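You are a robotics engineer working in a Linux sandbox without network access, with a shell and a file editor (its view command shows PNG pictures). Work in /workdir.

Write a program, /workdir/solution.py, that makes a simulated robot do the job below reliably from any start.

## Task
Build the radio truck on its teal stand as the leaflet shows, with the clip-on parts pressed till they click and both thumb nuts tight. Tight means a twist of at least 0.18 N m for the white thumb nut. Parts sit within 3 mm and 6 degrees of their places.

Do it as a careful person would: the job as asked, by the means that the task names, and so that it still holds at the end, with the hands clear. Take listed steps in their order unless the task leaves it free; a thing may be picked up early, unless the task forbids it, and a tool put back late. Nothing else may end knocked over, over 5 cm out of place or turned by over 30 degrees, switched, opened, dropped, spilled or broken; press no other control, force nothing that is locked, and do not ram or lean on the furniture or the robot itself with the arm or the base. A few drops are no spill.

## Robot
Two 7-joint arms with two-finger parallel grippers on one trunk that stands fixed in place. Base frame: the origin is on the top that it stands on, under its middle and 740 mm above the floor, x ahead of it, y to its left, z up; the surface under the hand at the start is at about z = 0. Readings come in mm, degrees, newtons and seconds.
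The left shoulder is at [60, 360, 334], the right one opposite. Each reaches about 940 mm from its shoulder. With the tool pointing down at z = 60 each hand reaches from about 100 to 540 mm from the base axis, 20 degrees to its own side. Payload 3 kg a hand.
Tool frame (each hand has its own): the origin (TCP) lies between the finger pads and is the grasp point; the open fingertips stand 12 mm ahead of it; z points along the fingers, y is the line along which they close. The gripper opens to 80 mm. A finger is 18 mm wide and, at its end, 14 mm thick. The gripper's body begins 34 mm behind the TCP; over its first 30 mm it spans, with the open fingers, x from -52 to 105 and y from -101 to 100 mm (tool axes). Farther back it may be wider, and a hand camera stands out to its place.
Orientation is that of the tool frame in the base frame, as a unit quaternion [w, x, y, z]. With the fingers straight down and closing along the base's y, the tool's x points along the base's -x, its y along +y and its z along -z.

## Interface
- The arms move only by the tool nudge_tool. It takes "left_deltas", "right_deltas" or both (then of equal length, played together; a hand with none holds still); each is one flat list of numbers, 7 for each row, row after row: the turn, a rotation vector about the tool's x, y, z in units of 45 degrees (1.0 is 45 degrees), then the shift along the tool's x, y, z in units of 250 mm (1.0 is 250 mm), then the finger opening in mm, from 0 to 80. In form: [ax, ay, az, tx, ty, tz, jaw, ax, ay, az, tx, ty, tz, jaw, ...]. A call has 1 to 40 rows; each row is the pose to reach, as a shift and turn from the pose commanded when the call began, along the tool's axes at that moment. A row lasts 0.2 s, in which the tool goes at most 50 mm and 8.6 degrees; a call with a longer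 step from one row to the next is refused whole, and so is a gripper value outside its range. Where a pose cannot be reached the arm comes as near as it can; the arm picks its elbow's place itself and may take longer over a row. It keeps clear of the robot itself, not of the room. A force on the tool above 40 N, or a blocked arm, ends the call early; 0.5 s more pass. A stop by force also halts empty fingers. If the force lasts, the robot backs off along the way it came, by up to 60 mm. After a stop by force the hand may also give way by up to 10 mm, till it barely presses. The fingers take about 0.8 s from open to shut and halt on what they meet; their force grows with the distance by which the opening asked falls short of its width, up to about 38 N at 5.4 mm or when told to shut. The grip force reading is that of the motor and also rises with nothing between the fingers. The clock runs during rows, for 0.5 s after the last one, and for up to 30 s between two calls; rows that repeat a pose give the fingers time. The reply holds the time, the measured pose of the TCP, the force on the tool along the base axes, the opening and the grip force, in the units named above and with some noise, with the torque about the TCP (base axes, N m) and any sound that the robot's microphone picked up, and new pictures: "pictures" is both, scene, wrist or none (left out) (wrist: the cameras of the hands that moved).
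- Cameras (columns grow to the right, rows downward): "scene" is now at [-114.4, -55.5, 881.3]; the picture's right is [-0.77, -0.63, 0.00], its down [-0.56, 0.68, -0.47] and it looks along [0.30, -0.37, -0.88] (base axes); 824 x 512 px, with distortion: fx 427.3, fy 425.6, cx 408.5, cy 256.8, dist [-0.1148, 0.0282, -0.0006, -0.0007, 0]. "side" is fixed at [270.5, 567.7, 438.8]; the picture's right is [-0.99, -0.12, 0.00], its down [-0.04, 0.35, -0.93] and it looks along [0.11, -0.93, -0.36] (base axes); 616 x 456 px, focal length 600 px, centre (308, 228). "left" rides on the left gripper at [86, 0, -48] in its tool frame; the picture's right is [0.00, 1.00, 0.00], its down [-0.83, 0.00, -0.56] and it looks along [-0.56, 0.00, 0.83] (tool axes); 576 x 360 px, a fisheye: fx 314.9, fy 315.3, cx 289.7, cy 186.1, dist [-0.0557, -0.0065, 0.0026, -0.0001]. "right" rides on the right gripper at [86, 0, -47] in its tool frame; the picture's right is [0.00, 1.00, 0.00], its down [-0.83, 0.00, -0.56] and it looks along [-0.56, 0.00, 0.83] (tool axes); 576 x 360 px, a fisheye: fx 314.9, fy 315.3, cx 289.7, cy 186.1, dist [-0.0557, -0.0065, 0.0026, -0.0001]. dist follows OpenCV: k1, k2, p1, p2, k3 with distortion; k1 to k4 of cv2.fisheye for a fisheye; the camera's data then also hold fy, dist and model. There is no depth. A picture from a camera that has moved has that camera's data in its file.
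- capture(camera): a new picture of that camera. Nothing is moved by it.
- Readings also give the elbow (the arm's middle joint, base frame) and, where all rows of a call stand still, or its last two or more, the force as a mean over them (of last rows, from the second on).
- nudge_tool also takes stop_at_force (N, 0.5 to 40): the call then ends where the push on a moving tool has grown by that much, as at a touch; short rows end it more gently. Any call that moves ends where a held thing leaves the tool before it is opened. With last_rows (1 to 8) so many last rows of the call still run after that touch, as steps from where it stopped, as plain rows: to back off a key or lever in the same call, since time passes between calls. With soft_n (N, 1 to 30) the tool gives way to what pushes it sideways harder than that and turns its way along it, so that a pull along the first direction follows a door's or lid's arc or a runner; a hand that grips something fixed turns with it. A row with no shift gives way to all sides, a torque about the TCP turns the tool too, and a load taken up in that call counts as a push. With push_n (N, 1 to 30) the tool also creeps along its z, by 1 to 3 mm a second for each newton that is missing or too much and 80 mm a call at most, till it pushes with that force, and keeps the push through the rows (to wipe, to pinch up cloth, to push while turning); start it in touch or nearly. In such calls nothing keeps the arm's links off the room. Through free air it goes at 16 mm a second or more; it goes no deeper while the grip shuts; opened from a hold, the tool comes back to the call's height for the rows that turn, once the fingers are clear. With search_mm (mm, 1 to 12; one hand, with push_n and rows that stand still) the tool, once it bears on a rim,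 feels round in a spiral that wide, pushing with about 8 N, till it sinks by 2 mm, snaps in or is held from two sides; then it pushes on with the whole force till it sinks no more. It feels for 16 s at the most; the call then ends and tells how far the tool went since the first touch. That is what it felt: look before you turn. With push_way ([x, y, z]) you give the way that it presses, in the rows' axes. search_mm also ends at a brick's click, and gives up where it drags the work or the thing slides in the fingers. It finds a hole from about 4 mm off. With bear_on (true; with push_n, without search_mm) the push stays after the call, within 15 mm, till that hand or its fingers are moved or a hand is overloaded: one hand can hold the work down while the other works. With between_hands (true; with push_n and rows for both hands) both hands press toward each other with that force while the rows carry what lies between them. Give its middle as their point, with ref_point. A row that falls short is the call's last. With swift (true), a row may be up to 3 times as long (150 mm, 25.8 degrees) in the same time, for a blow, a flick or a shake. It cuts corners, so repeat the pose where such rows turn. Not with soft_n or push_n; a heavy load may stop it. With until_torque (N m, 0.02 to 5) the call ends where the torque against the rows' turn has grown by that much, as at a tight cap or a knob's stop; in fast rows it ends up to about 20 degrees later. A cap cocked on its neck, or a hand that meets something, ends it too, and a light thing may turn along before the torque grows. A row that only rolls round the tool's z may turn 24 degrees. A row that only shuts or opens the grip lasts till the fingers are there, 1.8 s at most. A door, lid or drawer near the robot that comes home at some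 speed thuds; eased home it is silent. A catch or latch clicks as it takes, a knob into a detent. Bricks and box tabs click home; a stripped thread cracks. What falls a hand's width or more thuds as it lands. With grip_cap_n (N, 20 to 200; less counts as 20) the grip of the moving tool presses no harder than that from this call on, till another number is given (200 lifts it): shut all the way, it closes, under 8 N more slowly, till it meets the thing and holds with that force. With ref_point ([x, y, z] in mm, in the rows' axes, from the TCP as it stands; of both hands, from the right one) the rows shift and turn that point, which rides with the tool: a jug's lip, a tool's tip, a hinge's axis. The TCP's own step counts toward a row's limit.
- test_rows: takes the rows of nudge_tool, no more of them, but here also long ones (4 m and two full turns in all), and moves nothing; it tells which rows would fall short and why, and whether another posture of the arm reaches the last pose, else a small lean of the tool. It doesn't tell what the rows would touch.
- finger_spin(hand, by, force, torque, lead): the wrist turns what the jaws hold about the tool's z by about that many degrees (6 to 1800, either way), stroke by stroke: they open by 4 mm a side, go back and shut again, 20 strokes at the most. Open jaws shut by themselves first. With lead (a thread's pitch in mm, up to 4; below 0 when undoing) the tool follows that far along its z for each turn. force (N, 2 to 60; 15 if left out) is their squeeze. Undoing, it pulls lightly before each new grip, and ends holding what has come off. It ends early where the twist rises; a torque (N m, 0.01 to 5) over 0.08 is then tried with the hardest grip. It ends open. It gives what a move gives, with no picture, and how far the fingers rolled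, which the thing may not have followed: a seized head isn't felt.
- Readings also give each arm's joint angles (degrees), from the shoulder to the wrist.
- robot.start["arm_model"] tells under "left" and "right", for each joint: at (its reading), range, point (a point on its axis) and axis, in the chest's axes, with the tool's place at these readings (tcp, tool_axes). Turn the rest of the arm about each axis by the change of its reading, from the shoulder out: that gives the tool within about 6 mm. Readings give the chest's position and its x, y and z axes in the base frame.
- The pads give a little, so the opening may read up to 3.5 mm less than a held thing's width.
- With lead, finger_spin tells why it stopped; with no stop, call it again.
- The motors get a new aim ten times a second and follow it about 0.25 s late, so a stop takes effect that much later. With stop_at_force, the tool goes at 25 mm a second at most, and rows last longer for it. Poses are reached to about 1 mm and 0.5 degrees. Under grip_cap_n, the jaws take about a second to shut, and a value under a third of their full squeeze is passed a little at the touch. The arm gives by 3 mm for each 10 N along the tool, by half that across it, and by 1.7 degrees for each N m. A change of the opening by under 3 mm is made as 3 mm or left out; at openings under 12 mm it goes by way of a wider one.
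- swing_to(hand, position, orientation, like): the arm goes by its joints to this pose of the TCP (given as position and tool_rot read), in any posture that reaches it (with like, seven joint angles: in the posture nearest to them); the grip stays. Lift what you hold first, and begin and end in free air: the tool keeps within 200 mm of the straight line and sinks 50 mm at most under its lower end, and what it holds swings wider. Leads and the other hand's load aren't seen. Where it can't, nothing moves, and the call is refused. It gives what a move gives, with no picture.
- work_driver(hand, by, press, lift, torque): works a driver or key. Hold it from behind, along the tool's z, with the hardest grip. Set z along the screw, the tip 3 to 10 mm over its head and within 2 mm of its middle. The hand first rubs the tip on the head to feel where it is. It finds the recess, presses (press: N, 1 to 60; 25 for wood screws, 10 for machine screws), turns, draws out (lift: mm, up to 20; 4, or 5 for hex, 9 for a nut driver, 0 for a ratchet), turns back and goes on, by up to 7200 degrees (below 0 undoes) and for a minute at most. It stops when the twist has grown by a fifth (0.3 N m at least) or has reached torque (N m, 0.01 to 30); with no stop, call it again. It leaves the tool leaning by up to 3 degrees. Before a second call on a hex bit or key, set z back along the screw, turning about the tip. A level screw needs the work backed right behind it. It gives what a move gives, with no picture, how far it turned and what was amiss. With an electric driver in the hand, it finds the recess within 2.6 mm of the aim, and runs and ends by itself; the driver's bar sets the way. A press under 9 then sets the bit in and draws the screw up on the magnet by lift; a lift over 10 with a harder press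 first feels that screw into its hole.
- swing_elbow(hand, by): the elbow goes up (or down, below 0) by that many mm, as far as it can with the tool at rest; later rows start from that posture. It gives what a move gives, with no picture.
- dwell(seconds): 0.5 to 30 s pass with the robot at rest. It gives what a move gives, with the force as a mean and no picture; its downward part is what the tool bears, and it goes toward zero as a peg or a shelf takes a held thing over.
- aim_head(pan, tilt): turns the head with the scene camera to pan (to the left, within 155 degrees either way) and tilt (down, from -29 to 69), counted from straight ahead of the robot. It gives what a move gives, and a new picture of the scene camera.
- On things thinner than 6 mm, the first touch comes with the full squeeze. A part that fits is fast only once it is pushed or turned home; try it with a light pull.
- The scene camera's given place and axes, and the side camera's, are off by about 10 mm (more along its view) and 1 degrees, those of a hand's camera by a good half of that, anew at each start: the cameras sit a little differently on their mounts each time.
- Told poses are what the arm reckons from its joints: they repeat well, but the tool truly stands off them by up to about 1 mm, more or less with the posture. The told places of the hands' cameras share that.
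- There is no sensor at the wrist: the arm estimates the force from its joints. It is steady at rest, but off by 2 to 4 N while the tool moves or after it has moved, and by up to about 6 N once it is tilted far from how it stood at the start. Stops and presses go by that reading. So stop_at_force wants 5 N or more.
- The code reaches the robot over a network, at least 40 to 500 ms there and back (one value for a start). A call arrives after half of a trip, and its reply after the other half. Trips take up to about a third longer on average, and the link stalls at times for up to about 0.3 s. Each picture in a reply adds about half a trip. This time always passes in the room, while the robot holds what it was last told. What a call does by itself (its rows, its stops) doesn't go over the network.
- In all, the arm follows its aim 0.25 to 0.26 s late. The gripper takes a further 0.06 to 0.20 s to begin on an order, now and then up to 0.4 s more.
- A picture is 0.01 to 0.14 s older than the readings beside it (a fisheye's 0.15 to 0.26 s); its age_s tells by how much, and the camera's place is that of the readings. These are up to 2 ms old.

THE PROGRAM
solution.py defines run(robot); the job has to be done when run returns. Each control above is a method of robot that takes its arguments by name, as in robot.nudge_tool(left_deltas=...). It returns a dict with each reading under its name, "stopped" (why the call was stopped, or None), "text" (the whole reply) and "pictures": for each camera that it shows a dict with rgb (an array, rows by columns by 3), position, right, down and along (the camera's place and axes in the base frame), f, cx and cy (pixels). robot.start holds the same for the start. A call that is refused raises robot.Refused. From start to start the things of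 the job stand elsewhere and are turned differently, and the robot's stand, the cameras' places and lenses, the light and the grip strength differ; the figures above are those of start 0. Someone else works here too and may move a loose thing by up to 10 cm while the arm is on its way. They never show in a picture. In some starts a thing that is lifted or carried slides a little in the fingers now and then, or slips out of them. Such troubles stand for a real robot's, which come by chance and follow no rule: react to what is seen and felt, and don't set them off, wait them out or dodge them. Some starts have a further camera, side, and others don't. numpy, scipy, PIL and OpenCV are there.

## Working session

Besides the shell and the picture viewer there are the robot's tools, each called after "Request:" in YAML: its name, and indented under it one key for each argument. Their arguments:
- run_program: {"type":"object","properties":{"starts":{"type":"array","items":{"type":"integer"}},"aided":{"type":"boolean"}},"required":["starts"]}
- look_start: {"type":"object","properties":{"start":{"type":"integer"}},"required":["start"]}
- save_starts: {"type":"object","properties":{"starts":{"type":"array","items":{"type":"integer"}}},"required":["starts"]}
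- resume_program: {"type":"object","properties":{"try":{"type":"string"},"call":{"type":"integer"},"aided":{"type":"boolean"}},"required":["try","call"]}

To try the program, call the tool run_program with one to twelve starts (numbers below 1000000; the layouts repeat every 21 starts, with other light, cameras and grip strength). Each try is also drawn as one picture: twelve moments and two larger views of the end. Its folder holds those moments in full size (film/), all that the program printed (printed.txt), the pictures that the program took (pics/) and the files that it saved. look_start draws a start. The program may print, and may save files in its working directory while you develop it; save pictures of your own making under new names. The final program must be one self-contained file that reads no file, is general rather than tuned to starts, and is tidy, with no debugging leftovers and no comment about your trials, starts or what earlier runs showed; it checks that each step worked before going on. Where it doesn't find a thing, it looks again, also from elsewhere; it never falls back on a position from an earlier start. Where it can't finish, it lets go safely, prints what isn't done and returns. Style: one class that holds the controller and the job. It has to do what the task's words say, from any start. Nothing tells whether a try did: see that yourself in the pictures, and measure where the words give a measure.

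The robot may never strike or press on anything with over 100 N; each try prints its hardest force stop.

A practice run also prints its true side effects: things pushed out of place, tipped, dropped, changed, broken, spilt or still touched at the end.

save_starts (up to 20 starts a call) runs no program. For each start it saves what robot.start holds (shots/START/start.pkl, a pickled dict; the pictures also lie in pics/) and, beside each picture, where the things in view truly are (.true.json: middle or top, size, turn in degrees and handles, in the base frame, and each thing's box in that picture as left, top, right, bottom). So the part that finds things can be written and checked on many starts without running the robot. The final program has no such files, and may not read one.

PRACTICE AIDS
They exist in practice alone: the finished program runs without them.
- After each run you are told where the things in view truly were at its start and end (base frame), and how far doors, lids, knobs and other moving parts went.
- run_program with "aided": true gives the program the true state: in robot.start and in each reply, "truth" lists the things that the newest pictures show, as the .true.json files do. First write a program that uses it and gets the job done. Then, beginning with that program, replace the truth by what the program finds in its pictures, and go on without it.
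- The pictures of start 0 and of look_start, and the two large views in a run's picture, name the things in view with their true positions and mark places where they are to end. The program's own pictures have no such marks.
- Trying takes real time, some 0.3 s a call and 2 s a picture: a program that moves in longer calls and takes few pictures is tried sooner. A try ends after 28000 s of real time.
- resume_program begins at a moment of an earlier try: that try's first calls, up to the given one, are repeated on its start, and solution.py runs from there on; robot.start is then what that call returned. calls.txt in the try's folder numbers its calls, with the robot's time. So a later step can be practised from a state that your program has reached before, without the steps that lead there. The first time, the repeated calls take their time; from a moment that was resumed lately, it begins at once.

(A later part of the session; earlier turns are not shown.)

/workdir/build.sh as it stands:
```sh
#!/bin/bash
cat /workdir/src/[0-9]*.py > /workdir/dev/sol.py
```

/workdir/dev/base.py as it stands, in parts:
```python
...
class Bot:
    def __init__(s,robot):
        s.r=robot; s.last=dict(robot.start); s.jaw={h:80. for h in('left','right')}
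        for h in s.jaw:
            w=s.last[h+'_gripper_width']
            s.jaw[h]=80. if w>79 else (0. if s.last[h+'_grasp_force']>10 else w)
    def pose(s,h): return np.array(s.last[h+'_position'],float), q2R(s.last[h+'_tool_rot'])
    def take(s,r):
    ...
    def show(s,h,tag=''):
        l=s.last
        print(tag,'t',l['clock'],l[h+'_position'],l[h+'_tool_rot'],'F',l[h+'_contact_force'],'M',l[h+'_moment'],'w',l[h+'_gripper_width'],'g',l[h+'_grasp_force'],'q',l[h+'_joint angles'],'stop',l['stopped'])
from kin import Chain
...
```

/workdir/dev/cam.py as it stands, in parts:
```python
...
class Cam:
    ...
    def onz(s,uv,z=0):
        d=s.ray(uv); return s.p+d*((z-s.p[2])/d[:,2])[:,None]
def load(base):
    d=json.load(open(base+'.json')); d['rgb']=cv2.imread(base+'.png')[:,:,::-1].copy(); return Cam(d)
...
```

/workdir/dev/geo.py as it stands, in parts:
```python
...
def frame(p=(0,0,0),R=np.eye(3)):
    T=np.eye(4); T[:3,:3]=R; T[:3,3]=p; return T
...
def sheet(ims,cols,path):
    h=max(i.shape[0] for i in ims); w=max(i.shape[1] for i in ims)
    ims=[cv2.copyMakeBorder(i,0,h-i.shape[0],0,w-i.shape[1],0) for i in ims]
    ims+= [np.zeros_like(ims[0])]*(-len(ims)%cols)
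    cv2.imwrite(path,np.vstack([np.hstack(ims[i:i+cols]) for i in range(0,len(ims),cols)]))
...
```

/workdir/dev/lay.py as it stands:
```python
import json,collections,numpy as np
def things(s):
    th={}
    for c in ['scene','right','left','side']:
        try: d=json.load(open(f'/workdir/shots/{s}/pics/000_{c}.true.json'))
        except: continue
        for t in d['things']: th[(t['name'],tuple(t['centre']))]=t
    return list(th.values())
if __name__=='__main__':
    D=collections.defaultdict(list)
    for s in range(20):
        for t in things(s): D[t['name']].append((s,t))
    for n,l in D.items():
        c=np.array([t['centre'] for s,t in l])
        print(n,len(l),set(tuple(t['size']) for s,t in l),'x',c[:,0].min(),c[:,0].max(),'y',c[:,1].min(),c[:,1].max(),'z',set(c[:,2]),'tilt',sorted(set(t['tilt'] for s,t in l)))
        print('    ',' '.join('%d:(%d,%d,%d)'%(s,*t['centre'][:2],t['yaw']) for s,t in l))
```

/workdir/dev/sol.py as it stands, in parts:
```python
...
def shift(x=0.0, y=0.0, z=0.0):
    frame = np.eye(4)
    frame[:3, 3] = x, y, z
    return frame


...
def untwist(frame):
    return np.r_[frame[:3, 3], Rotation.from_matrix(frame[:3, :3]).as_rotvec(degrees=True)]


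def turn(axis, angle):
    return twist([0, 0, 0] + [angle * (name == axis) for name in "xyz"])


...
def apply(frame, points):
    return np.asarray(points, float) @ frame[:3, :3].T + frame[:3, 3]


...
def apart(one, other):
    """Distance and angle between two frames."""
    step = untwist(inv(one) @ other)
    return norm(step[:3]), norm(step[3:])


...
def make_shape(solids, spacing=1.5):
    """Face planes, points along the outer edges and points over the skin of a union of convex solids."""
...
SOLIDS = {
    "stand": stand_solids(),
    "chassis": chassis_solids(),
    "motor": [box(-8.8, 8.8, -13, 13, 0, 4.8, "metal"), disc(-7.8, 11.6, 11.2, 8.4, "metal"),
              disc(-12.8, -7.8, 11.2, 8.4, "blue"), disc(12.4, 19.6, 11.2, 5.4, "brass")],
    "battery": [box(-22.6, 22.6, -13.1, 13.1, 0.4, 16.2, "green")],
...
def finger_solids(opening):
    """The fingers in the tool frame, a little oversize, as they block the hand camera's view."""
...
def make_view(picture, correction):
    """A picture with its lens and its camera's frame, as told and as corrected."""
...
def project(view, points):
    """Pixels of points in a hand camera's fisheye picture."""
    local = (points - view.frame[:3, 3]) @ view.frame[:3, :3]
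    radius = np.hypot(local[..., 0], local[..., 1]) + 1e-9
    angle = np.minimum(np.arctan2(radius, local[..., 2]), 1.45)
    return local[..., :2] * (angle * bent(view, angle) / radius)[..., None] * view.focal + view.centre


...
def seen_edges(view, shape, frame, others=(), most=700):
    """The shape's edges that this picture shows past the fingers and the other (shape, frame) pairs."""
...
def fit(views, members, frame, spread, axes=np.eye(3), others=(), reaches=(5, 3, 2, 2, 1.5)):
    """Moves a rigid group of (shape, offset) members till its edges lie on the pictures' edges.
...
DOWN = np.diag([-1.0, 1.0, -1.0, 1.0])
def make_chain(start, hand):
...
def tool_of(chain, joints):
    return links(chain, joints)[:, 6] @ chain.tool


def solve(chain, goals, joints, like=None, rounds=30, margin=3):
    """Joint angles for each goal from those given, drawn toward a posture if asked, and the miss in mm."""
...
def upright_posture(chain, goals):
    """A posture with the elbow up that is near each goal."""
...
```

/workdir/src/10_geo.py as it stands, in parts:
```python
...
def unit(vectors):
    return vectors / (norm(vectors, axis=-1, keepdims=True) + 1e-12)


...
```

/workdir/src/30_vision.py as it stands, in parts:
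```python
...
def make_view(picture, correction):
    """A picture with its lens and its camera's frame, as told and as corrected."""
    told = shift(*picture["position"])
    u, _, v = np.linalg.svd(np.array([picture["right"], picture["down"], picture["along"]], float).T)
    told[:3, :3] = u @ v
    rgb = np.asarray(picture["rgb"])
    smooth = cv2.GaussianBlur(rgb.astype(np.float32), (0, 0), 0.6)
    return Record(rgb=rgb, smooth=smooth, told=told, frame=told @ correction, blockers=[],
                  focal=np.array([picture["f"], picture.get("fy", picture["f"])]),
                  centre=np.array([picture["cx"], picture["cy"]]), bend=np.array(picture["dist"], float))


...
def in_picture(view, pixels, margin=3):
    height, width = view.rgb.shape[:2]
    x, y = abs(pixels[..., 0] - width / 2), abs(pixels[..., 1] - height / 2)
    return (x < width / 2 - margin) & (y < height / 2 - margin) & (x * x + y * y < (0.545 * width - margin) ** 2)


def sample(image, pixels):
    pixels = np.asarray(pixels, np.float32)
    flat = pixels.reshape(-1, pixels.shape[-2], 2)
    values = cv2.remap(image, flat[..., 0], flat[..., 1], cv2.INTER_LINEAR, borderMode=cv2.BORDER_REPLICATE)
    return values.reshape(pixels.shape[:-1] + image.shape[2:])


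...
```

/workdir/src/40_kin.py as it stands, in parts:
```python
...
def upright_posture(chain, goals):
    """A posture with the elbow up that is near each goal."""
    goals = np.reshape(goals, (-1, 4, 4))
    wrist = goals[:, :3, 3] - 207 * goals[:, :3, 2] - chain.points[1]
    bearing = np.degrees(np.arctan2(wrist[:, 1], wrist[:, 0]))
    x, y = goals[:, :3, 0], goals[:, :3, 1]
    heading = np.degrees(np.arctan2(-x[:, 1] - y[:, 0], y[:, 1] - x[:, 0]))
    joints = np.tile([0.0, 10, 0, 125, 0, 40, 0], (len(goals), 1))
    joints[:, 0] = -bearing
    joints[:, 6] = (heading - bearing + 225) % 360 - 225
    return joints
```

```bash
cd /workdir/src; python - <<'EOF'
s=open('40_kin.py').read()
s=s.replace("""    joints[:, 0] = -bearing
    joints[:, 6] = (heading - bearing + 225) % 360 - 225""","""    joints[:, 0] = chain.axes[0, 2] * bearing
    joints[:, 6] = (chain.axes[0, 2] * (bearing - heading) + 225) % 360 - 225""")
open('40_kin.py','w').write(s)
EOF
../build.sh; cd ../dev; cat > t_lay.py <<'EOF'
import numpy as np, cv2, pickle
from lay import things
from cam import Cam
from geo import sheet
ims=[]
for s in range(20):
    st=pickle.load(open(f'/workdir/shots/{s}/start.pkl','rb'))
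    im=np.full((270,420,3),255,np.uint8); f=lambda p:(int((380-p[1])*0.38),int((680-p[0])*0.38))
    c=Cam(st['pictures']['scene']); hsv=cv2.cvtColor(c.rgb,cv2.COLOR_RGB2HSV); m=((abs(hsv[...,0].astype(int)-90)<12)&(hsv[...,1]>75)&(hsv[...,2]>25)).astype(np.uint8)
    m=cv2.morphologyEx(m,cv2.MORPH_OPEN,np.ones((3,3))); n,lab,stt,ce=cv2.connectedComponentsWithStats(m)
    if n>1:
        k=1+stt[1:,4].argmax(); p=c.onz(ce[k],15)[0]
        cv2.rectangle(im,f(p+[40,60,0]),f(p-[40,60,0]),(150,150,0),2); cv2.rectangle(im,f(p+[56,130,0]),f(p-[56,130,0]),(200,200,100),1)
    for y in(360,-360): cv2.circle(im,f((60,y)),35,(150,150,150),1)
    for t in things(s):
        a=np.radians(t['yaw']); L,W=t['size'][:2]
        if t['tilt']>45: L=t['size'][2]
        P=[np.array(t['centre'][:2])+np.array([[np.cos(a),-np.sin(a)],[np.sin(a),np.cos(a)]])@[i*L/2,j*W/2] for i,j in((1,1),(1,-1),(-1,-1),(-1,1))]
        cv2.polylines(im,[np.array([f(q) for q in P])],True,(0,0,200) if t['tilt']<45 else (200,0,0)); nm=t['name'].split()
        cv2.putText(im,(nm[-1] if nm[0] in('truck','white','radio') else nm[0])[:3],f(t['centre']),0,0.33,(0,0,0))
    cv2.putText(im,f'{s} n={len(things(s))} {p[:2].round()}',(3,12),0,0.45,(0,100,0)); cv2.rectangle(im,(0,0),(419,269),0); ims.append(im)
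sheet(ims,4,'../m1.png')
EOF
python t_lay.py
```

```text
(no output)
```

View /workdir/m1.png

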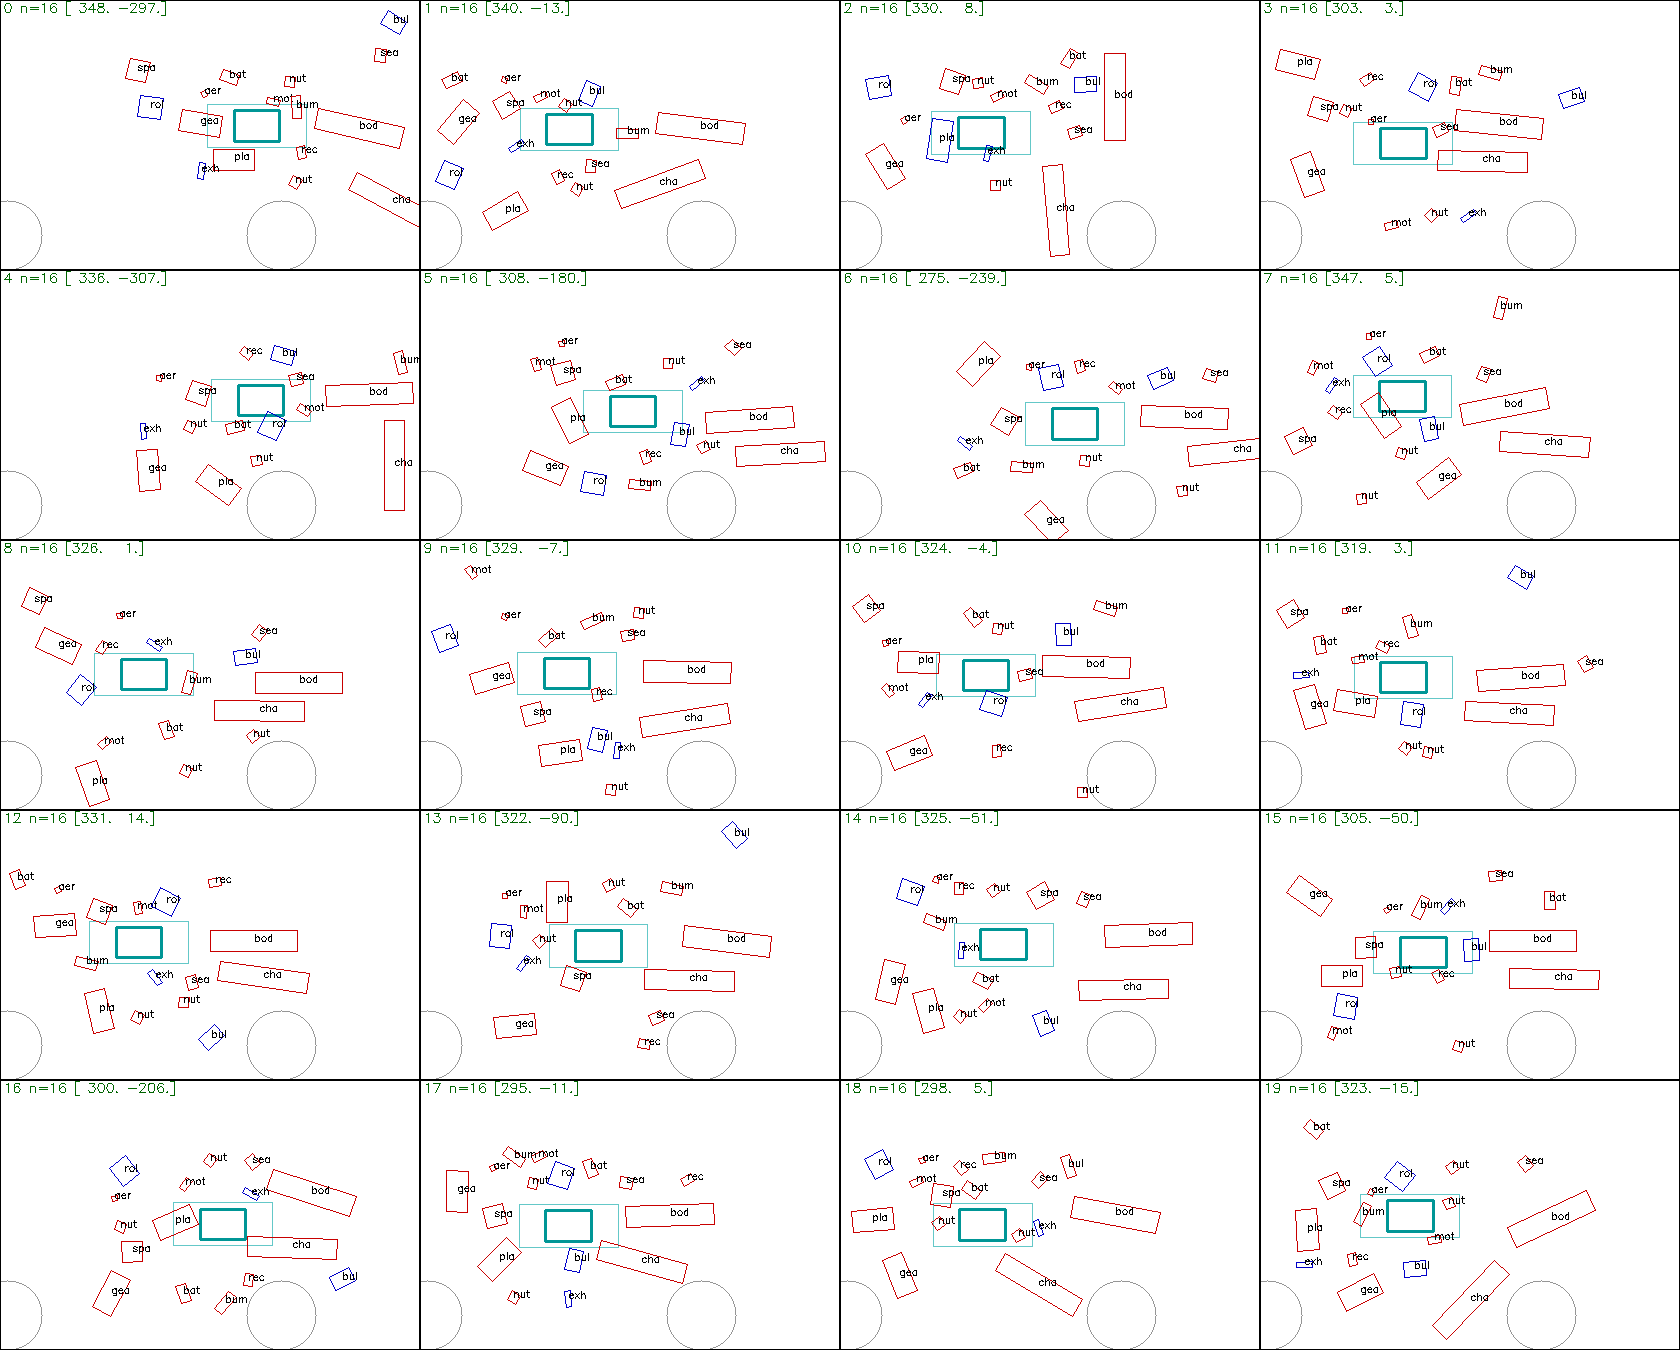

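```bash
cd /workdir/dev; cat > ex.py <<'EOF'
"exploration harness"
from sol import *
import pickle, os, re
from lay import things
SH={k:make_shape(v) for k,v in SOLIDS.items()}
np.set_printoptions(suppress=True,precision=2,linewidth=200)
def q2T(p,q):
    T=shift(*p); T[:3,:3]=Rotation.from_quat(q,scalar_first=True).as_matrix(); return T
def show(T): return '%s %s'%(T[:3,3].round(2),Rotation.from_matrix(T[:3,:3]).as_euler('ZYX',degrees=True).round(2))
def grasp(x=0,y=0,z=0,yaw=0,tilt=0):
    "tool frame in the part's frame; yaw 0: closing along y, camera to -x; tilt>0 raises the camera"
    return shift(x,y,z)@turn('z',yaw)@DOWN@turn('y',tilt)
class Ex:
    def __init__(s,robot,state=None,h='left'):
        s.r=robot; s.last=dict(robot.start); s.h=h; s.n=0
        if state: s.S=pickle.load(open(f'/workdir/dev/st_{state}.pkl','rb'))
        else: s.S=Record(chain={h:make_chain(robot.start,h) for h in('left','right')},jaw={'left':80.,'right':80.},X={},P={},G=None)
    def save(s,state): pickle.dump(s.S,open(f'/workdir/dev/st_{state}.pkl','wb'))
    def take(s,r):
        s.last.update(r); return r
    def tool(s): return q2T(s.last[s.h+'_position'],s.last[s.h+'_tool_rot'])
    def q(s): return np.array(s.last[s.h+'_joint angles'])
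    def go(s,goal=None,jaw=None,step=45,rot=8,hold=0,**kw):
        h=s.h; T=s.tool()
        if jaw is not None: s.S.jaw[h]=float(jaw)
        d=np.zeros(6) if goal is None else untwist(inv(T)@goal)
        n=int(max(1,np.ceil(norm(d[:3])/step),np.ceil(norm(d[3:])/rot)))
        rows=[[*(d[3:]*k/n/45),*(d[:3]*k/n/250),s.S.jaw[h]] for k in range(1,n+1)]; rows+=[rows[-1]]*hold
        kw.setdefault('pictures','none')
        r=s.take(s.r.nudge_tool(**{h+'_deltas':[float(x) for row in rows[:40] for x in row]},**kw))
        if n>40 and not r['stopped']: return s.go(goal,jaw,step,rot,hold,**kw)
        if goal is not None and (r['stopped'] or apart(s.tool(),goal)[0]>3) and 'stop_at_force' not in kw: s.say('!! miss %.1f'%apart(s.tool(),goal)[0])
        return r
    def up(s,dz,**kw): return s.go(shift(z=dz)@s.tool(),**kw)
    def press(s,f,n=6,**kw):
        return s.go(hold=n-1,push_n=f,push_way=[float(x) for x in -s.tool()[2,:3]],**kw)
    def say(s,tag=''):
        l=s.last; h=s.h
        extra=[x for x in l['text'].split('\n') if not re.match(r'(left|right|chest|head|clock|picture)',x)]
        print(tag,'|',l[h+'_position'],'F',l[h+'_contact_force'],'M',l[h+'_moment'],'w',l[h+'_gripper_width'],'g',l[h+'_grasp_force'],extra)
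    def swing(s,goal,like=None):
        ch=s.S.chain[s.h]; seed=upright_posture(ch,goal) if like is None else np.array([like],float)
        q,e=solve(ch,goal,seed,seed)
        if e[0]>1: print('no ik',show(goal),q); raise RuntimeError
        return s.take(s.r.swing_to(hand=s.h,position=goal[:3,3].tolist(),orientation=Rotation.from_matrix(goal[:3,:3]).as_quat(scalar_first=True).tolist(),like=q[0].tolist()))
    def park(s,h):
        h0=s.h; s.h=h; q=np.array([0,-15,0,60,0,90,0.]); T=tool_of(s.S.chain[h],q)[0]
        s.take(s.r.swing_to(hand=h,position=T[:3,3].tolist(),orientation=Rotation.from_matrix(T[:3,:3]).as_quat(scalar_first=True).tolist(),like=q.tolist())); s.h=h0
    def look(s,goal=None,**kw):
        r=s.go(goal,hold=2,pictures='wrist',**kw); v=make_view(r['pictures'][s.h],s.S.X[s.h]); v.tool=s.tool()
        v.blockers=[(make_shape(finger_solids(r[s.h+'_gripper_width'])),v.tool)]
        return v
    def over(s,goal,z=150):
        T=s.tool()
        if T[2,3]<z: s.up(z-T[2,3])
        G=goal.copy(); G[2,3]=max(z,goal[2,3]); return G
    def draw(s,view,items,name):
        im=cv2.resize(np.clip(255*(view.rgb[:,:,::-1]/np.percentile(view.rgb,99))**0.7,0,255).astype(np.uint8),None,fx=2,fy=2,interpolation=cv2.INTER_CUBIC)
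        for k,T in items:
            P,_=seen_edges(view,SH[k],T,[(SH[a],b) for a,b in items if b is not T],most=1500)
            for p in (project(view,P)+0.5)*2-0.5: cv2.circle(im,(int(p[0]*16),int(p[1]*16)),10,(255,0,255),-1,cv2.LINE_AA,4)
        cv2.imwrite(name+'.png',im)
    def locate(s,k,T,G,rise=45,tag=None,spread=(4,4,.7,.3,.3,4)):
        "swing over the grasp, two looks, refit"
        s.swing(s.over(T@G)); vs=[]
        Tg=T@G; back=-Tg[:3,0]*[1,1,0]
        vs.append(s.look(shift(*(back*15))@shift(z=rise+25)@Tg)); vs.append(s.look(shift(z=rise)@Tg))
        T2=fit(vs,[(SH[k],np.eye(4))],T,spread,reaches=(10,8,6,4,3,2,2,1.5))
        print('located',k,show(T2),'moved',untwist(inv(T)@T2)); s.draw(vs[-1],[(k,T2)],'loc_'+(tag or k).replace(' ','_')); return T2
    def pick(s,k,T,G,width,rise=45,open_=None,**kw):
        T=s.locate(k,T,G,rise,**kw); Tg=T@G
        s.go(shift(z=rise)@Tg,jaw=min(80,open_ or width+14),hold=2); s.go(Tg,step=20,hold=1); s.go(Tg,jaw=0,hold=5); s.say('gripped '+k)
        s.S.G=inv(T)@s.tool(); s.S.G0=G; s.up(rise,step=20); return T
    def inhand(s,k,v,others=()):
        T=v.tool@inv(s.S.G0)
        T2=fit([v],[(SH[k],np.eye(4))],T,(2,.5,2,.7,3,.7),axes=v.tool[:3,:3],others=others)
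        print('in hand',k,untwist(inv(T)@T2)); return T2
def truth(n,name,k,R=None,near=None):
    ts=[t for t in things(n) if t['name']==name]
    t=ts[0] if near is None else min(ts,key=lambda t:np.hypot(*(np.array(t['centre'][:2])-near)))
    T=turn('z',t['yaw']) if R is None else turn('z',t['yaw'])@R
    T[:3,3]=np.array(t['centre'])-T[:3,:3]@SH[k].middle; T[2,3]-=apply(T,SH[k].corners)[:,2].min(); return T
EOF
cat > ../solution.py <<'EOF'
import sys; sys.path.insert(0,'/workdir/dev')
from ex import *
def run(robot):
    e=Ex(robot); S=e.S; S.X['left']=pickle.load(open('/workdir/dev/X.pkl','rb'))['left3']
    e.park('right'); e.swing(shift(350,0,300)@DOWN)
    S.P['stand']=e.locate('stand',shift(312,0,0)@turn('z',-90),grasp(z=70,yaw=90))
    # seat out of the way
    G=grasp(z=17); T=e.pick('seat',truth(3,'truck seat','seat'),G,34)
    D=shift(200,100,0)@turn('z',25)@G; e.go(e.over(D)); e.go(shift(z=1)@D); e.go(jaw=60,hold=3); e.up(100,jaw=80); S.P['seat']=D@inv(G)
    G=grasp(x=0,z=14.5,yaw=180,tilt=12); T=e.pick('chassis',truth(3,'truck chassis','chassis'),G,52,rise=70)
    print(show(T@G),e.q())
    e.save('a')
EOF
python - <<'EOF'
from ex import *
print(grasp(tilt=12)[:3,:3], apply(grasp(tilt=12),[86,0,-48]))
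EOF
```

```text
[[-0.98  0.   -0.21]
 [ 0.    1.    0.  ]
 [ 0.21  0.   -0.98]] [-74.14   0.    64.83]
```

```bash
cd /workdir; cat > solution.py <<'EOF'
import sys; sys.path.insert(0,'/workdir/dev')
from ex import *
def run(robot):
    e=Ex(robot); S=e.S; S.X['left']=pickle.load(open('/workdir/dev/X.pkl','rb'))['left3']
    e.park('right'); e.swing(shift(350,0,300)@DOWN)
    St=S.P['stand']=e.locate('stand',shift(312,0,0)@turn('z',-90),grasp(z=70,yaw=90))
    G=grasp(z=17); T=e.pick('seat',truth(3,'truck seat','seat'),G,34)
    D=shift(200,60,0)@turn('z',0)@G; e.go(e.over(D)); e.go(shift(z=1)@D); e.go(jaw=60,hold=3); e.up(100,jaw=80); S.P['seat']=D@inv(G)
    G=grasp(x=0,z=16,yaw=0,tilt=12); T=e.pick('chassis',truth(3,'truck chassis','chassis'),G,52,rise=70)
    print(e.q()); e.up(60)
    v=e.look(); e.draw(v,[('chassis',e.inhand('chassis',v))],'h1')
    D=St@shift(z=33)@G
    e.go(shift(0,50,0)@e.tool()@inv(G)@turn('z',90)@G); print(e.q())
    e.go(e.over(D)); print(e.q())
    v=e.look(shift(z=25)@D); T=e.inhand('chassis',v); St2=fit([v],[(SH['stand'],np.eye(4))],St,(1,1,.5,.2,.2,1),others=[(SH['chassis'],T)]); print(untwist(inv(St)@St2))
    e.draw(v,[('chassis',T),('stand',St2)],'h2')
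    e.go(shift(z=9)@D,step=10); e.say('above'); print(D[:3,3])
    e.go(shift(z=-3)@D,step=3,stop_at_force=6); e.say('down')
    e.press(15); e.say('press15')
    e.press(28); e.say('press28')
    e.up(6,step=2,stop_at_force=6); e.say('pull')
    e.press(10); e.say('press10')
    e.go(jaw=75,hold=3); e.up(80,jaw=80)
    v=e.look(); C=S.P['chassis']=fit([v],[(SH['chassis'],np.eye(4))],St@shift(z=33),(1,1,2,1,1,1)); print('chassis',untwist(inv(St)@C)); e.draw(v,[('chassis',C),('stand',St)],'h3')
    e.save('a')
EOF
```

```text
(no output)
```

Request:
run_program:
  starts: [3]

```text
start 3: the program crashed; ended at 30 s after 19 calls; force stops 0; side effects: none; picture: runs/012_start3/film.png
truly, at the start (base frame, mm): truck chassis middle [255.0, -206.0, 33.0], turned 89.0 degrees; truck battery middle [454.0, -135.0, 9.0], turned 172.0 degrees; plain axle middle [510.0, 281.0, 27.0], turned 166.0 degrees; geared axle middle [220.0, 255.0, 27.0], turned 111.0 degrees; truck body middle [352.0, -249.0, 18.0], turned -96.0 degrees; spare wheel middle [393.0, 221.0, 9.0], turned 73.0 degrees; truck motor middle [87.0, 35.0, 10.0], turned -165.0 degrees; radio receiver middle [471.0, 98.0, 8.0], turned -148.0 degrees; truck bumper middle [488.0, -226.0, 7.0], turned 163.0 degrees; bull bar middle [422.0, -440.0, 13.0], turned 18.0 degrees; white thumb nut middle [113.0, -71.0, 7.0], turned -133.0 degrees; white thumb nut middle [388.0, 154.0, 7.0], turned 152.0 degrees; truck seat middle [339.0, -95.0, 17.0], turned 25.0 degrees; roll bar middle [452.0, -49.0, 6.0], turned -119.0 degrees; truck aerial middle [359.0, 88.0, 46.0], turned -95.0 degrees; exhaust stack middle [112.0, -168.0, 7.0], turned -55.0 degrees
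truly, at the end (base frame, mm): truck chassis middle [255.0, -206.0, 33.0], turned 89.0 degrees; truck battery middle [454.0, -135.0, 9.0], turned 172.0 degrees; plain axle middle [510.0, 281.0, 27.0], turned 166.0 degrees; geared axle middle [220.0, 255.0, 27.0], turned 111.0 degrees; truck body middle [347.0, -242.0, 18.0], turned -97.0 degrees; spare wheel middle [393.0, 221.0, 9.0], turned 73.0 degrees; truck motor middle [87.0, 35.0, 10.0], turned -165.0 degrees; radio receiver middle [471.0, 98.0, 8.0], turned -148.0 degrees; truck bumper middle [488.0, -226.0, 7.0], turned 163.0 degrees; bull bar middle [422.0, -440.0, 13.0], turned 18.0 degrees; white thumb nut middle [113.0, -71.0, 7.0], turned -133.0 degrees; white thumb nut middle [388.0, 154.0, 7.0], turned 152.0 degrees; truck seat middle [200.0, 59.0, 17.0], turned 0.0 degrees; roll bar middle [452.0, -49.0, 6.0], turned -119.0 degrees; truck aerial middle [359.0, 88.0, 46.0], turned -95.0 degrees; exhaust stack middle [112.0, -168.0, 7.0], turned -55.0 degrees
located stand [314.53  -0.48   0.  ] [-89.76  -0.04  -0.03] moved [ 0.48  2.53  0.   -0.03 -0.04  0.24]
located seat [339.16 -95.3   -0.23] [25.09 -0.04  0.02] moved [-0.98 -0.34 -0.33  0.02 -0.04  0.09]
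!! miss 3.4 | [340.0, -97.2, 19.5] F [0.0, -0.8, 10.7] M [-0.32, 0.06, 0.09] w 33.1 g 43.9 []
gripped seat | [340.0, -97.2, 19.5] F [0.0, -0.8, 10.7] M [-0.32, 0.06, 0.09] w 33.1 g 43.9 []
!! miss 5.9 | [338.6, -94.7, 59.3] F [-1.8, -0.3, 0.8] M [-0.01, -0.13, 0.02] w 33.1 g 43.4 []
!! miss 4.6 | [199.9, 59.7, 117.2] F [-0.1, -1.7, 1.0] M [0.15, 0.15, 0.0] w 80.0 g 0.1 []
no ik [ 255. -206.  150.] [-91. -12. 180.] [[  66.75   19.84    4.    125.19    7.02   23.92 -206.  ]]
Traceback (most recent call last):
  File "solution.py", line 9, in run
    G=grasp(x=0,z=16,yaw=0,tilt=12); T=e.pick('chassis',truth(3,'truck chassis','chassis'),G,52,rise=70)
                                       ~~~~~~^^^^^^^^^^^^^^^^^^^^^^^^^^^^^^^^^^^^^^^^^^^^^^^^^^^^^^^^^^^
  File "/workdir/dev/ex.py", line 71, in pick
    T=s.locate(k,T,G,rise,**kw); Tg=T@G
  File "/workdir/dev/ex.py", line 65, in locate
    s.swing(s.over(T@G)); vs=[]
    ~~~~~~~^^^^^^^^^^^^^
  File "/workdir/dev/ex.py", line 44, in swing
    if e[0]>1: print('no ik',show(goal),q); raise RuntimeError
                                            ^^^^^^^^^^^^^^^^^^
RuntimeError
```

```bash
cd /workdir; sed -i 's/G=grasp(x=0,z=16,yaw=0,tilt=12)/G=grasp(x=-28,z=15,yaw=0,tilt=0)/; s/G=grasp(z=17); T=e.pick(.seat.,truth(3,.truck seat.,.seat.),G,34)/G=grasp(z=34,x=-6); T=e.pick("seat",truth(3,"truck seat","seat"),G,30)/' solution.py; grep -n "G=grasp" solution.py
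```

```text
7:    G=grasp(z=34,x=-6); T=e.pick("seat",truth(3,"truck seat","seat"),G,30)
9:    G=grasp(x=-28,z=15,yaw=0,tilt=0); T=e.pick('chassis',truth(3,'truck chassis','chassis'),G,52,rise=70)
```

Request:
run_program:
  starts: [3]

```text
start 3: the program ran to its end; ended at 70 s after 41 calls; force stops 0; side effects: none; picture: runs/013_start3/film.png
truly, at the start (base frame, mm): truck chassis middle [255.0, -206.0, 33.0], turned 89.0 degrees; truck battery middle [454.0, -135.0, 9.0], turned 172.0 degrees; plain axle middle [510.0, 281.0, 27.0], turned 166.0 degrees; geared axle middle [220.0, 255.0, 27.0], turned 111.0 degrees; truck body middle [352.0, -249.0, 18.0], turned -96.0 degrees; spare wheel middle [393.0, 221.0, 9.0], turned 73.0 degrees; truck motor middle [87.0, 35.0, 10.0], turned -165.0 degrees; radio receiver middle [471.0, 98.0, 8.0], turned -148.0 degrees; truck bumper middle [488.0, -226.0, 7.0], turned 163.0 degrees; bull bar middle [422.0, -440.0, 13.0], turned 18.0 degrees; white thumb nut middle [113.0, -71.0, 7.0], turned -133.0 degrees; white thumb nut middle [388.0, 154.0, 7.0], turned 152.0 degrees; truck seat middle [339.0, -95.0, 17.0], turned 25.0 degrees; roll bar middle [452.0, -49.0, 6.0], turned -119.0 degrees; truck aerial middle [359.0, 88.0, 46.0], turned -95.0 degrees; exhaust stack middle [112.0, -168.0, 7.0], turned -55.0 degrees
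truly, at the end (base frame, mm): truck chassis middle [271.0, -2.0, 37.0], turned -91.0 degrees; truck battery middle [454.0, -135.0, 9.0], turned 172.0 degrees; plain axle middle [510.0, 281.0, 27.0], turned 166.0 degrees; geared axle middle [220.0, 255.0, 27.0], turned 111.0 degrees; truck body middle [352.0, -249.0, 18.0], turned -96.0 degrees; spare wheel middle [393.0, 221.0, 9.0], turned 73.0 degrees; truck motor middle [87.0, 35.0, 10.0], turned -165.0 degrees; radio receiver middle [471.0, 98.0, 8.0], turned -148.0 degrees; truck bumper middle [488.0, -226.0, 7.0], turned 163.0 degrees; bull bar middle [422.0, -440.0, 13.0], turned 18.0 degrees; white thumb nut middle [113.0, -71.0, 7.0], turned -133.0 degrees; white thumb nut middle [388.0, 154.0, 7.0], turned 152.0 degrees; truck seat middle [201.0, 60.0, 17.0], turned 1.0 degrees; roll bar middle [452.0, -49.0, 6.0], turned -119.0 degrees; truck aerial middle [359.0, 88.0, 46.0], turned -95.0 degrees; exhaust stack middle [112.0, -168.0, 7.0], turned -55.0 degrees
located stand [314.49  -0.5    0.01] [-89.74  -0.05  -0.  ] moved [ 0.5   2.49  0.01 -0.   -0.05  0.26]
located seat [339.28 -95.36  -0.07] [25.15 -0.02 -0.  ] moved [-0.9  -0.44 -0.17 -0.   -0.02  0.15]
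gripped seat | [333.5, -97.3, 34.8] F [1.1, -0.2, 2.2] M [0.02, 0.25, 0.03] w 33.1 g 44.2 []
located chassis [ 253.98 -205.88   -0.34] [89.4  -0.02  0.05] moved [ 0.1   1.02 -0.44  0.05 -0.02  0.4 ]
gripped chassis | [253.8, -234.1, 14.8] F [-0.6, -0.1, 0.3] M [0.02, -0.01, 0.05] w 51.9 g 43.6 []
[  68.    33.5    4.   110.2   -3.6   36.5 -196.2]
in hand chassis [ 0.26 -0.27 -0.2  -0.1   0.16  0.  ]
[  77.4   18.6  -10.6  124.6    5.6   37.4 -117.9]
[ 77.3  -2.  -24.9 152.8  -1.9  29.1 -35.9]
in hand chassis [ 0.26  0.05 -0.07 -0.26  0.03 -0.05]
[-0. -0.  0. -0.  0.  0.]
above | [314.1, 27.5, 56.7] F [0.5, 0.7, 2.3] M [-0.02, 0.17, 0.09] w 51.9 g 43.9 []
[314.37  27.54  47.98]
down | [314.2, 27.5, 55.9] F [-0.4, 0.1, 4.0] M [0.11, 0.1, 0.08] w 51.9 g 44.1 ["stopped in row 2 (left hand): the force on the tool changed by as much as was asked; the commanded pose now lies on the row's line, as far along as the tool got"]
press15 | [314.5, 27.0, 55.8] F [-3.5, 2.5, 14.0] M [0.1, -0.1, 0.1] w 51.9 g 44.0 []
press28 | [314.7, 26.8, 55.7] F [-5.0, 3.6, 28.7] M [0.18, -0.22, 0.09] w 51.9 g 44.1 []
pull | [314.8, 26.8, 55.8] F [-1.3, -1.1, 10.3] M [0.09, -0.11, 0.04] w 51.9 g 43.9 []
press10 | [314.9, 26.9, 55.8] F [-3.2, 1.8, 11.5] M [0.12, -0.06, 0.07] w 51.9 g 43.7 []
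chassis [-0.12  0.51 32.65 -0.08  0.11 -0.19]
```

```bash
cd /workdir/runs/013_start3; python -c "
import cv2,numpy as np
a=[cv2.resize(cv2.imread(n+'.png'),None,fx=0.75,fy=0.75,interpolation=cv2.INTER_AREA) for n in('loc_stand','loc_chassis','h2','h3')]
cv2.imwrite('/workdir/m1.png',np.vstack([np.hstack(a[:2]),np.hstack(a[2:])]))"; cat calls.txt | tail -15
```

```text
27 46.5 s nudge_tool
28 47.7 s nudge_tool
29 50.9 s nudge_tool
30 51.7 s nudge_tool
31 54.7 s nudge_tool
32 56.1 s nudge_tool
33 57.2 s nudge_tool
34 58.3 s nudge_tool
35 60.1 s nudge_tool
36 61.9 s nudge_tool
37 63.3 s nudge_tool
38 65.2 s nudge_tool
39 67.4 s nudge_tool
40 68.4 s nudge_tool
41 69.6 s nudge_tool
```

View /workdir/m1.png

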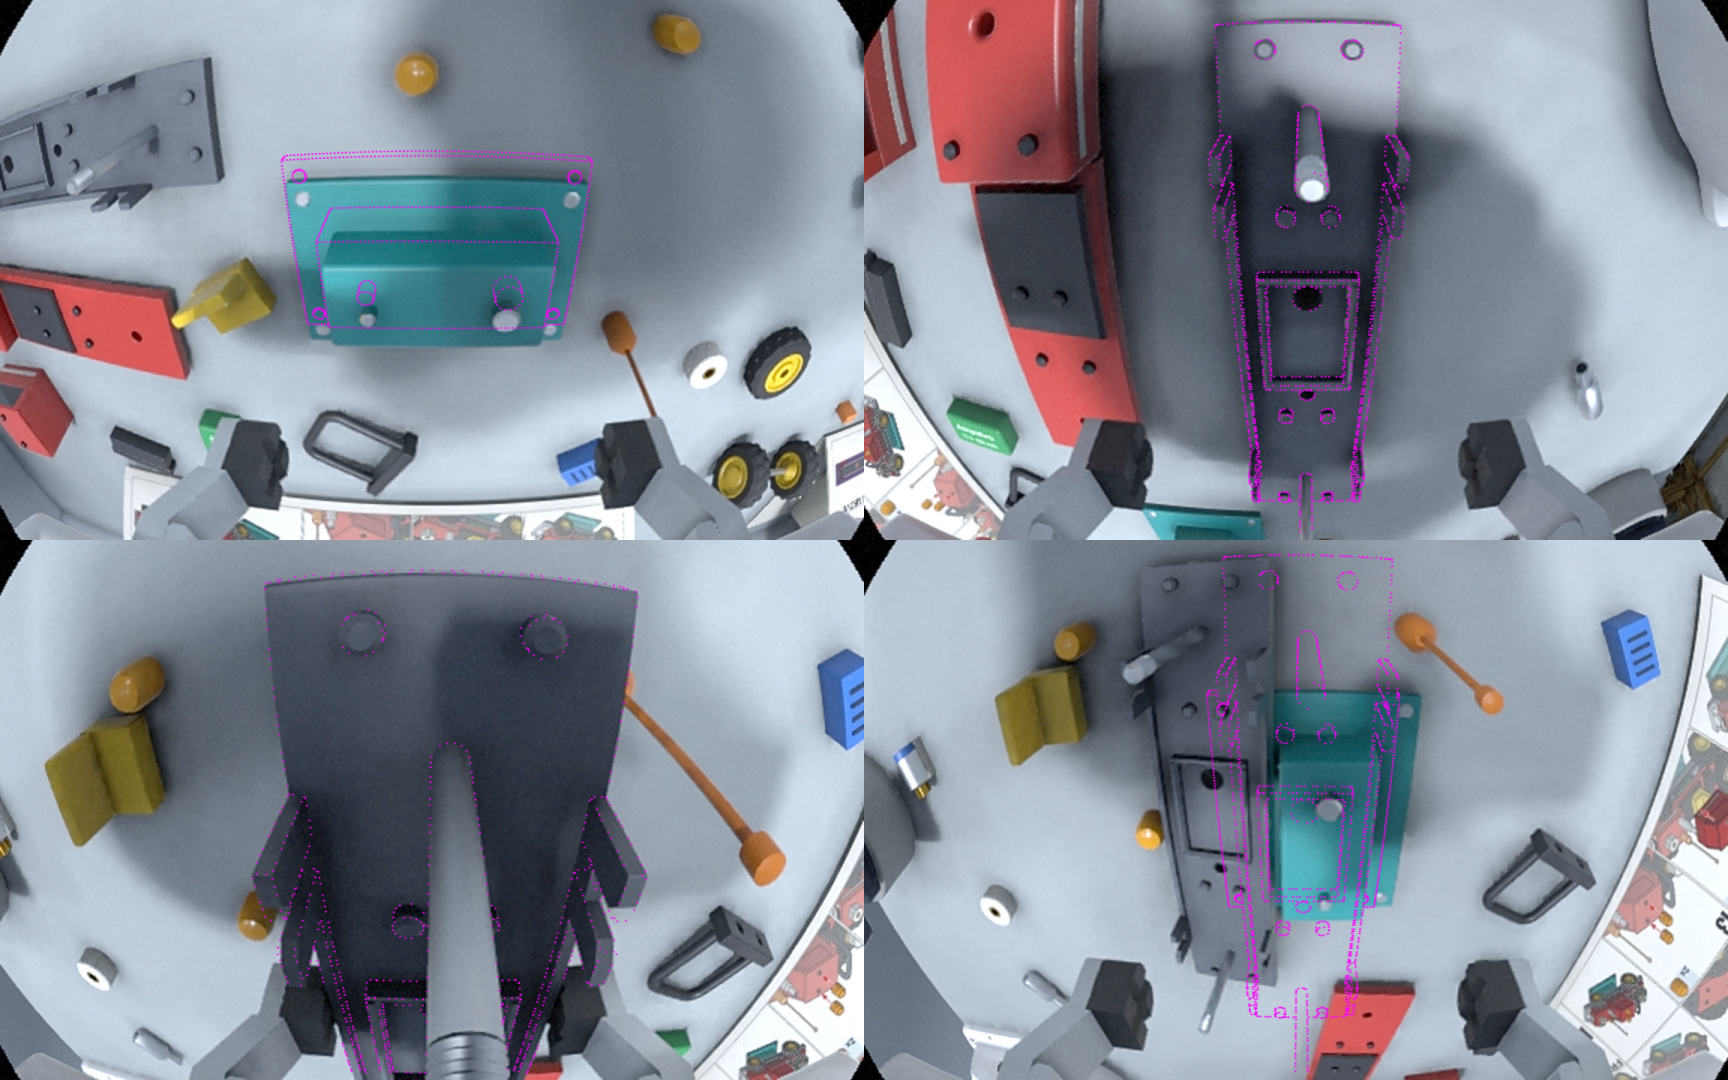

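```bash
cd /workdir/src; cat >> 30_vision.py <<'EOF'

def edge_field(image, floor=1.5):
    """Per pixel, how surely a thin edge passes, as a vector at twice the angle of its normal."""
    dx, dy = cv2.Sobel(image, cv2.CV_32F, 1, 0, scale=1 / 8), cv2.Sobel(image, cv2.CV_32F, 0, 1, scale=1 / 8)
    mix = np.full((1, 3), 1 / 3, np.float32)
    xx, yy, xy = (cv2.GaussianBlur(cv2.transform(a * b, mix), (0, 0), 0.7) for a, b in ((dx, dx), (dy, dy), (dx, dy)))
    vectors = cv2.merge([xx - yy, 2 * xy])
    energy = cv2.magnitude(xx - yy, 2 * xy) + 1e-6
    slope = np.sqrt(energy)
    ridge = np.maximum(slope - 0.8 * cv2.GaussianBlur(slope, (0, 0), 3), 0) ** 2
    noise = max(0.5, floor * float(np.median(slope[::3, ::3]))) ** 2
    return vectors * (ridge / (ridge + noise) / energy)[..., None]


def field_of(view, blur=0.0):
    if blur not in view.fields:
        view.fields[blur] = cv2.GaussianBlur(field_of(view), (0, 0), blur) if blur else edge_field(view.smooth)
    return view.fields[blur]


def edge_support(view, points, tangents, blur=0.0, shifts=np.zeros((1, 3))):
    """For each shift and edge point, how well the picture bears that edge out (-1 to 1)."""
    along = unit(project(view, points + 0.1 * tangents) - project(view, points))
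    wanted = np.c_[along[:, 1] ** 2 - along[:, 0] ** 2, -2 * along[:, 0] * along[:, 1]].astype(np.float32)
    pixels = project(view, points + shifts[:, None])
    return np.einsum("spk,pk->sp", sample(field_of(view, blur), pixels), wanted) * in_picture(view, pixels)


def support(views, shape, frame, others=()):
    """The share of the shape's visible edges that the pictures bear out, and how many points that rests on."""
    values = [edge_support(view, *edges)[0] for view in views
              for edges in [seen_edges(view, shape, frame, others, 400)] if len(edges[0])]
    return (float(np.concatenate(values).mean()), sum(map(len, values))) if values else (0.0, 0)


def search(views, shape, frame, span, turns, others=(), step=1.5):
    """The best fitting frame among level shifts within the span and the given turns about the vertical."""
    line = np.arange(-span, span + 0.01, step)
    shifts = np.array([[x, y, 0] for x in line for y in line])
    middle = shift(*apply(frame, shape.middle))
    best = -np.inf, frame
    for angle in turns:
        place = middle @ turn("z", angle) @ inv(middle) @ frame
        total = np.zeros(len(shifts))
        for view in views:
            points, tangents = seen_edges(view, shape, place, others, 220)
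            if len(points):
                blur = round(0.9 * step * view.focal[0] / norm(middle[:3, 3] - view.frame[:3, 3])) / 2
                total += edge_support(view, points, tangents, blur, shifts).sum(1) / (len(points) + 20)
        if total.max() > best[0]:
            best = total.max(), shift(*shifts[total.argmax()]) @ place
    return best[1]

EOF
sed -i 's/frame=told @ correction, blockers=\[\],/frame=told @ correction, blockers=[], fields={},/' 30_vision.py; ../build.sh; cd ../dev; cat > t_s.py <<'EOF'
from ex import *
import json,time
X=pickle.load(open('X.pkl','rb'))
def loadv(f,X):
    d=json.load(open(f+'.json')); d['rgb']=cv2.imread(f+'.png')[:,:,::-1].copy(); return make_view(d,X)
import glob
fs=sorted(glob.glob('../runs/013_start3/pics/*_left.png')); print(fs)
vs=[loadv(f[:-4],X['left3']) for f in fs[1:]]
def vis(v):
    f=field_of(v); m=norm(f,axis=2); h=(np.degrees(np.arctan2(f[...,1],f[...,0]))%360/2).astype(np.uint8)
    return np.hstack([v.rgb[:,:,::-1],cv2.cvtColor(np.dstack([h,np.full_like(h,160),(m*255).astype(np.uint8)]),cv2.COLOR_HSV2BGR)])
cv2.imwrite('../m1.png',np.vstack([vis(vs[i]) for i in(1,5,7)]))
T=shift(312,0,0)@turn('z',-90); t=time.time()
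print(support(vs[:2],SH['stand'],T)); T=search(vs[:2],SH['stand'],T,18,range(-6,7,2)); print(show(T),time.time()-t)
T=fit(vs[:2],[(SH['stand'],np.eye(4))],T,(4,4,.7,.3,.3,4)); print(show(T),support(vs[:2],SH['stand'],T),time.time()-t)
for name,k,R in [('truck chassis','chassis',None),('truck seat','seat',None),('roll bar','roll bar',turn('y',97)),('truck aerial','aerial',None),('spare wheel','spare wheel',None),('truck body','body',None),('exhaust stack','exhaust',turn('y',90))]:
    v=vs[:2] if k not in('chassis','exhaust') else vs[4:6]
    T=shift(6,-5,0)@truth(3,name,k,R); a=support(v,SH[k],T); T=search(v,SH[k],T,12,range(-6,7,3)); T=fit(v,[(SH[k],np.eye(4))],T,(4,4,.7,.3,.3,4)); print(k,np.round(a,2),np.round(support(v,SH[k],T),2),untwist(inv(truth(3,name,k,R))@T))
EOF
python t_s.py
```

```text
['../runs/013_start3/pics/000_left.png', '../runs/013_start3/pics/005_left.png', '../runs/013_start3/pics/006_left.png', '../runs/013_start3/pics/010_left.png', '../runs/013_start3/pics/011_left.png', '../runs/013_start3/pics/027_left.png', '../runs/013_start3/pics/028_left.png', '../runs/013_start3/pics/035_left.png', '../runs/013_start3/pics/041_left.png', '../runs/013_start3/pics/052_left.png']
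(0.09717071801424026, 766)
[324.   0.   0.] [-90.   0.   0.] 0.14423370361328125
[324.45  -0.39  -0.28] [-89.57  -0.04  -0.13] (0.6457030177116394, 765) 0.16913509368896484
chassis [  0.02 714.  ] [  0.39 716.  ] [ 0.03  1.02 -0.41  0.04 -0.03  0.4 ]
seat [  0.09 514.  ] [  0.57 516.  ] [-0.37 -0.58 -0.31 -0.    0.    1.21]
roll bar [  0.2 722. ] [  0.57 723.  ] [ 0.27 -0.33 -0.09 -0.23  0.02 -0.02]
aerial [ -0.04 394.  ] [  0.62 392.  ] [ 0.22 -1.29 -0.22  0.07 -0.    6.26]
spare wheel [  0.3 675. ] [  0.73 666.  ] [-0.32  1.61 -0.59  0.05  0.08  6.22]
body [  0.17 538.  ] [  0.72 539.  ] [-0.37 -0.17 -0.21  0.03 -0.   -0.2 ]
exhaust [  0.16 234.  ] [  0.34 235.  ] [ 0.02 -1.59  1.15 -0.31  0.    0.  ]
```

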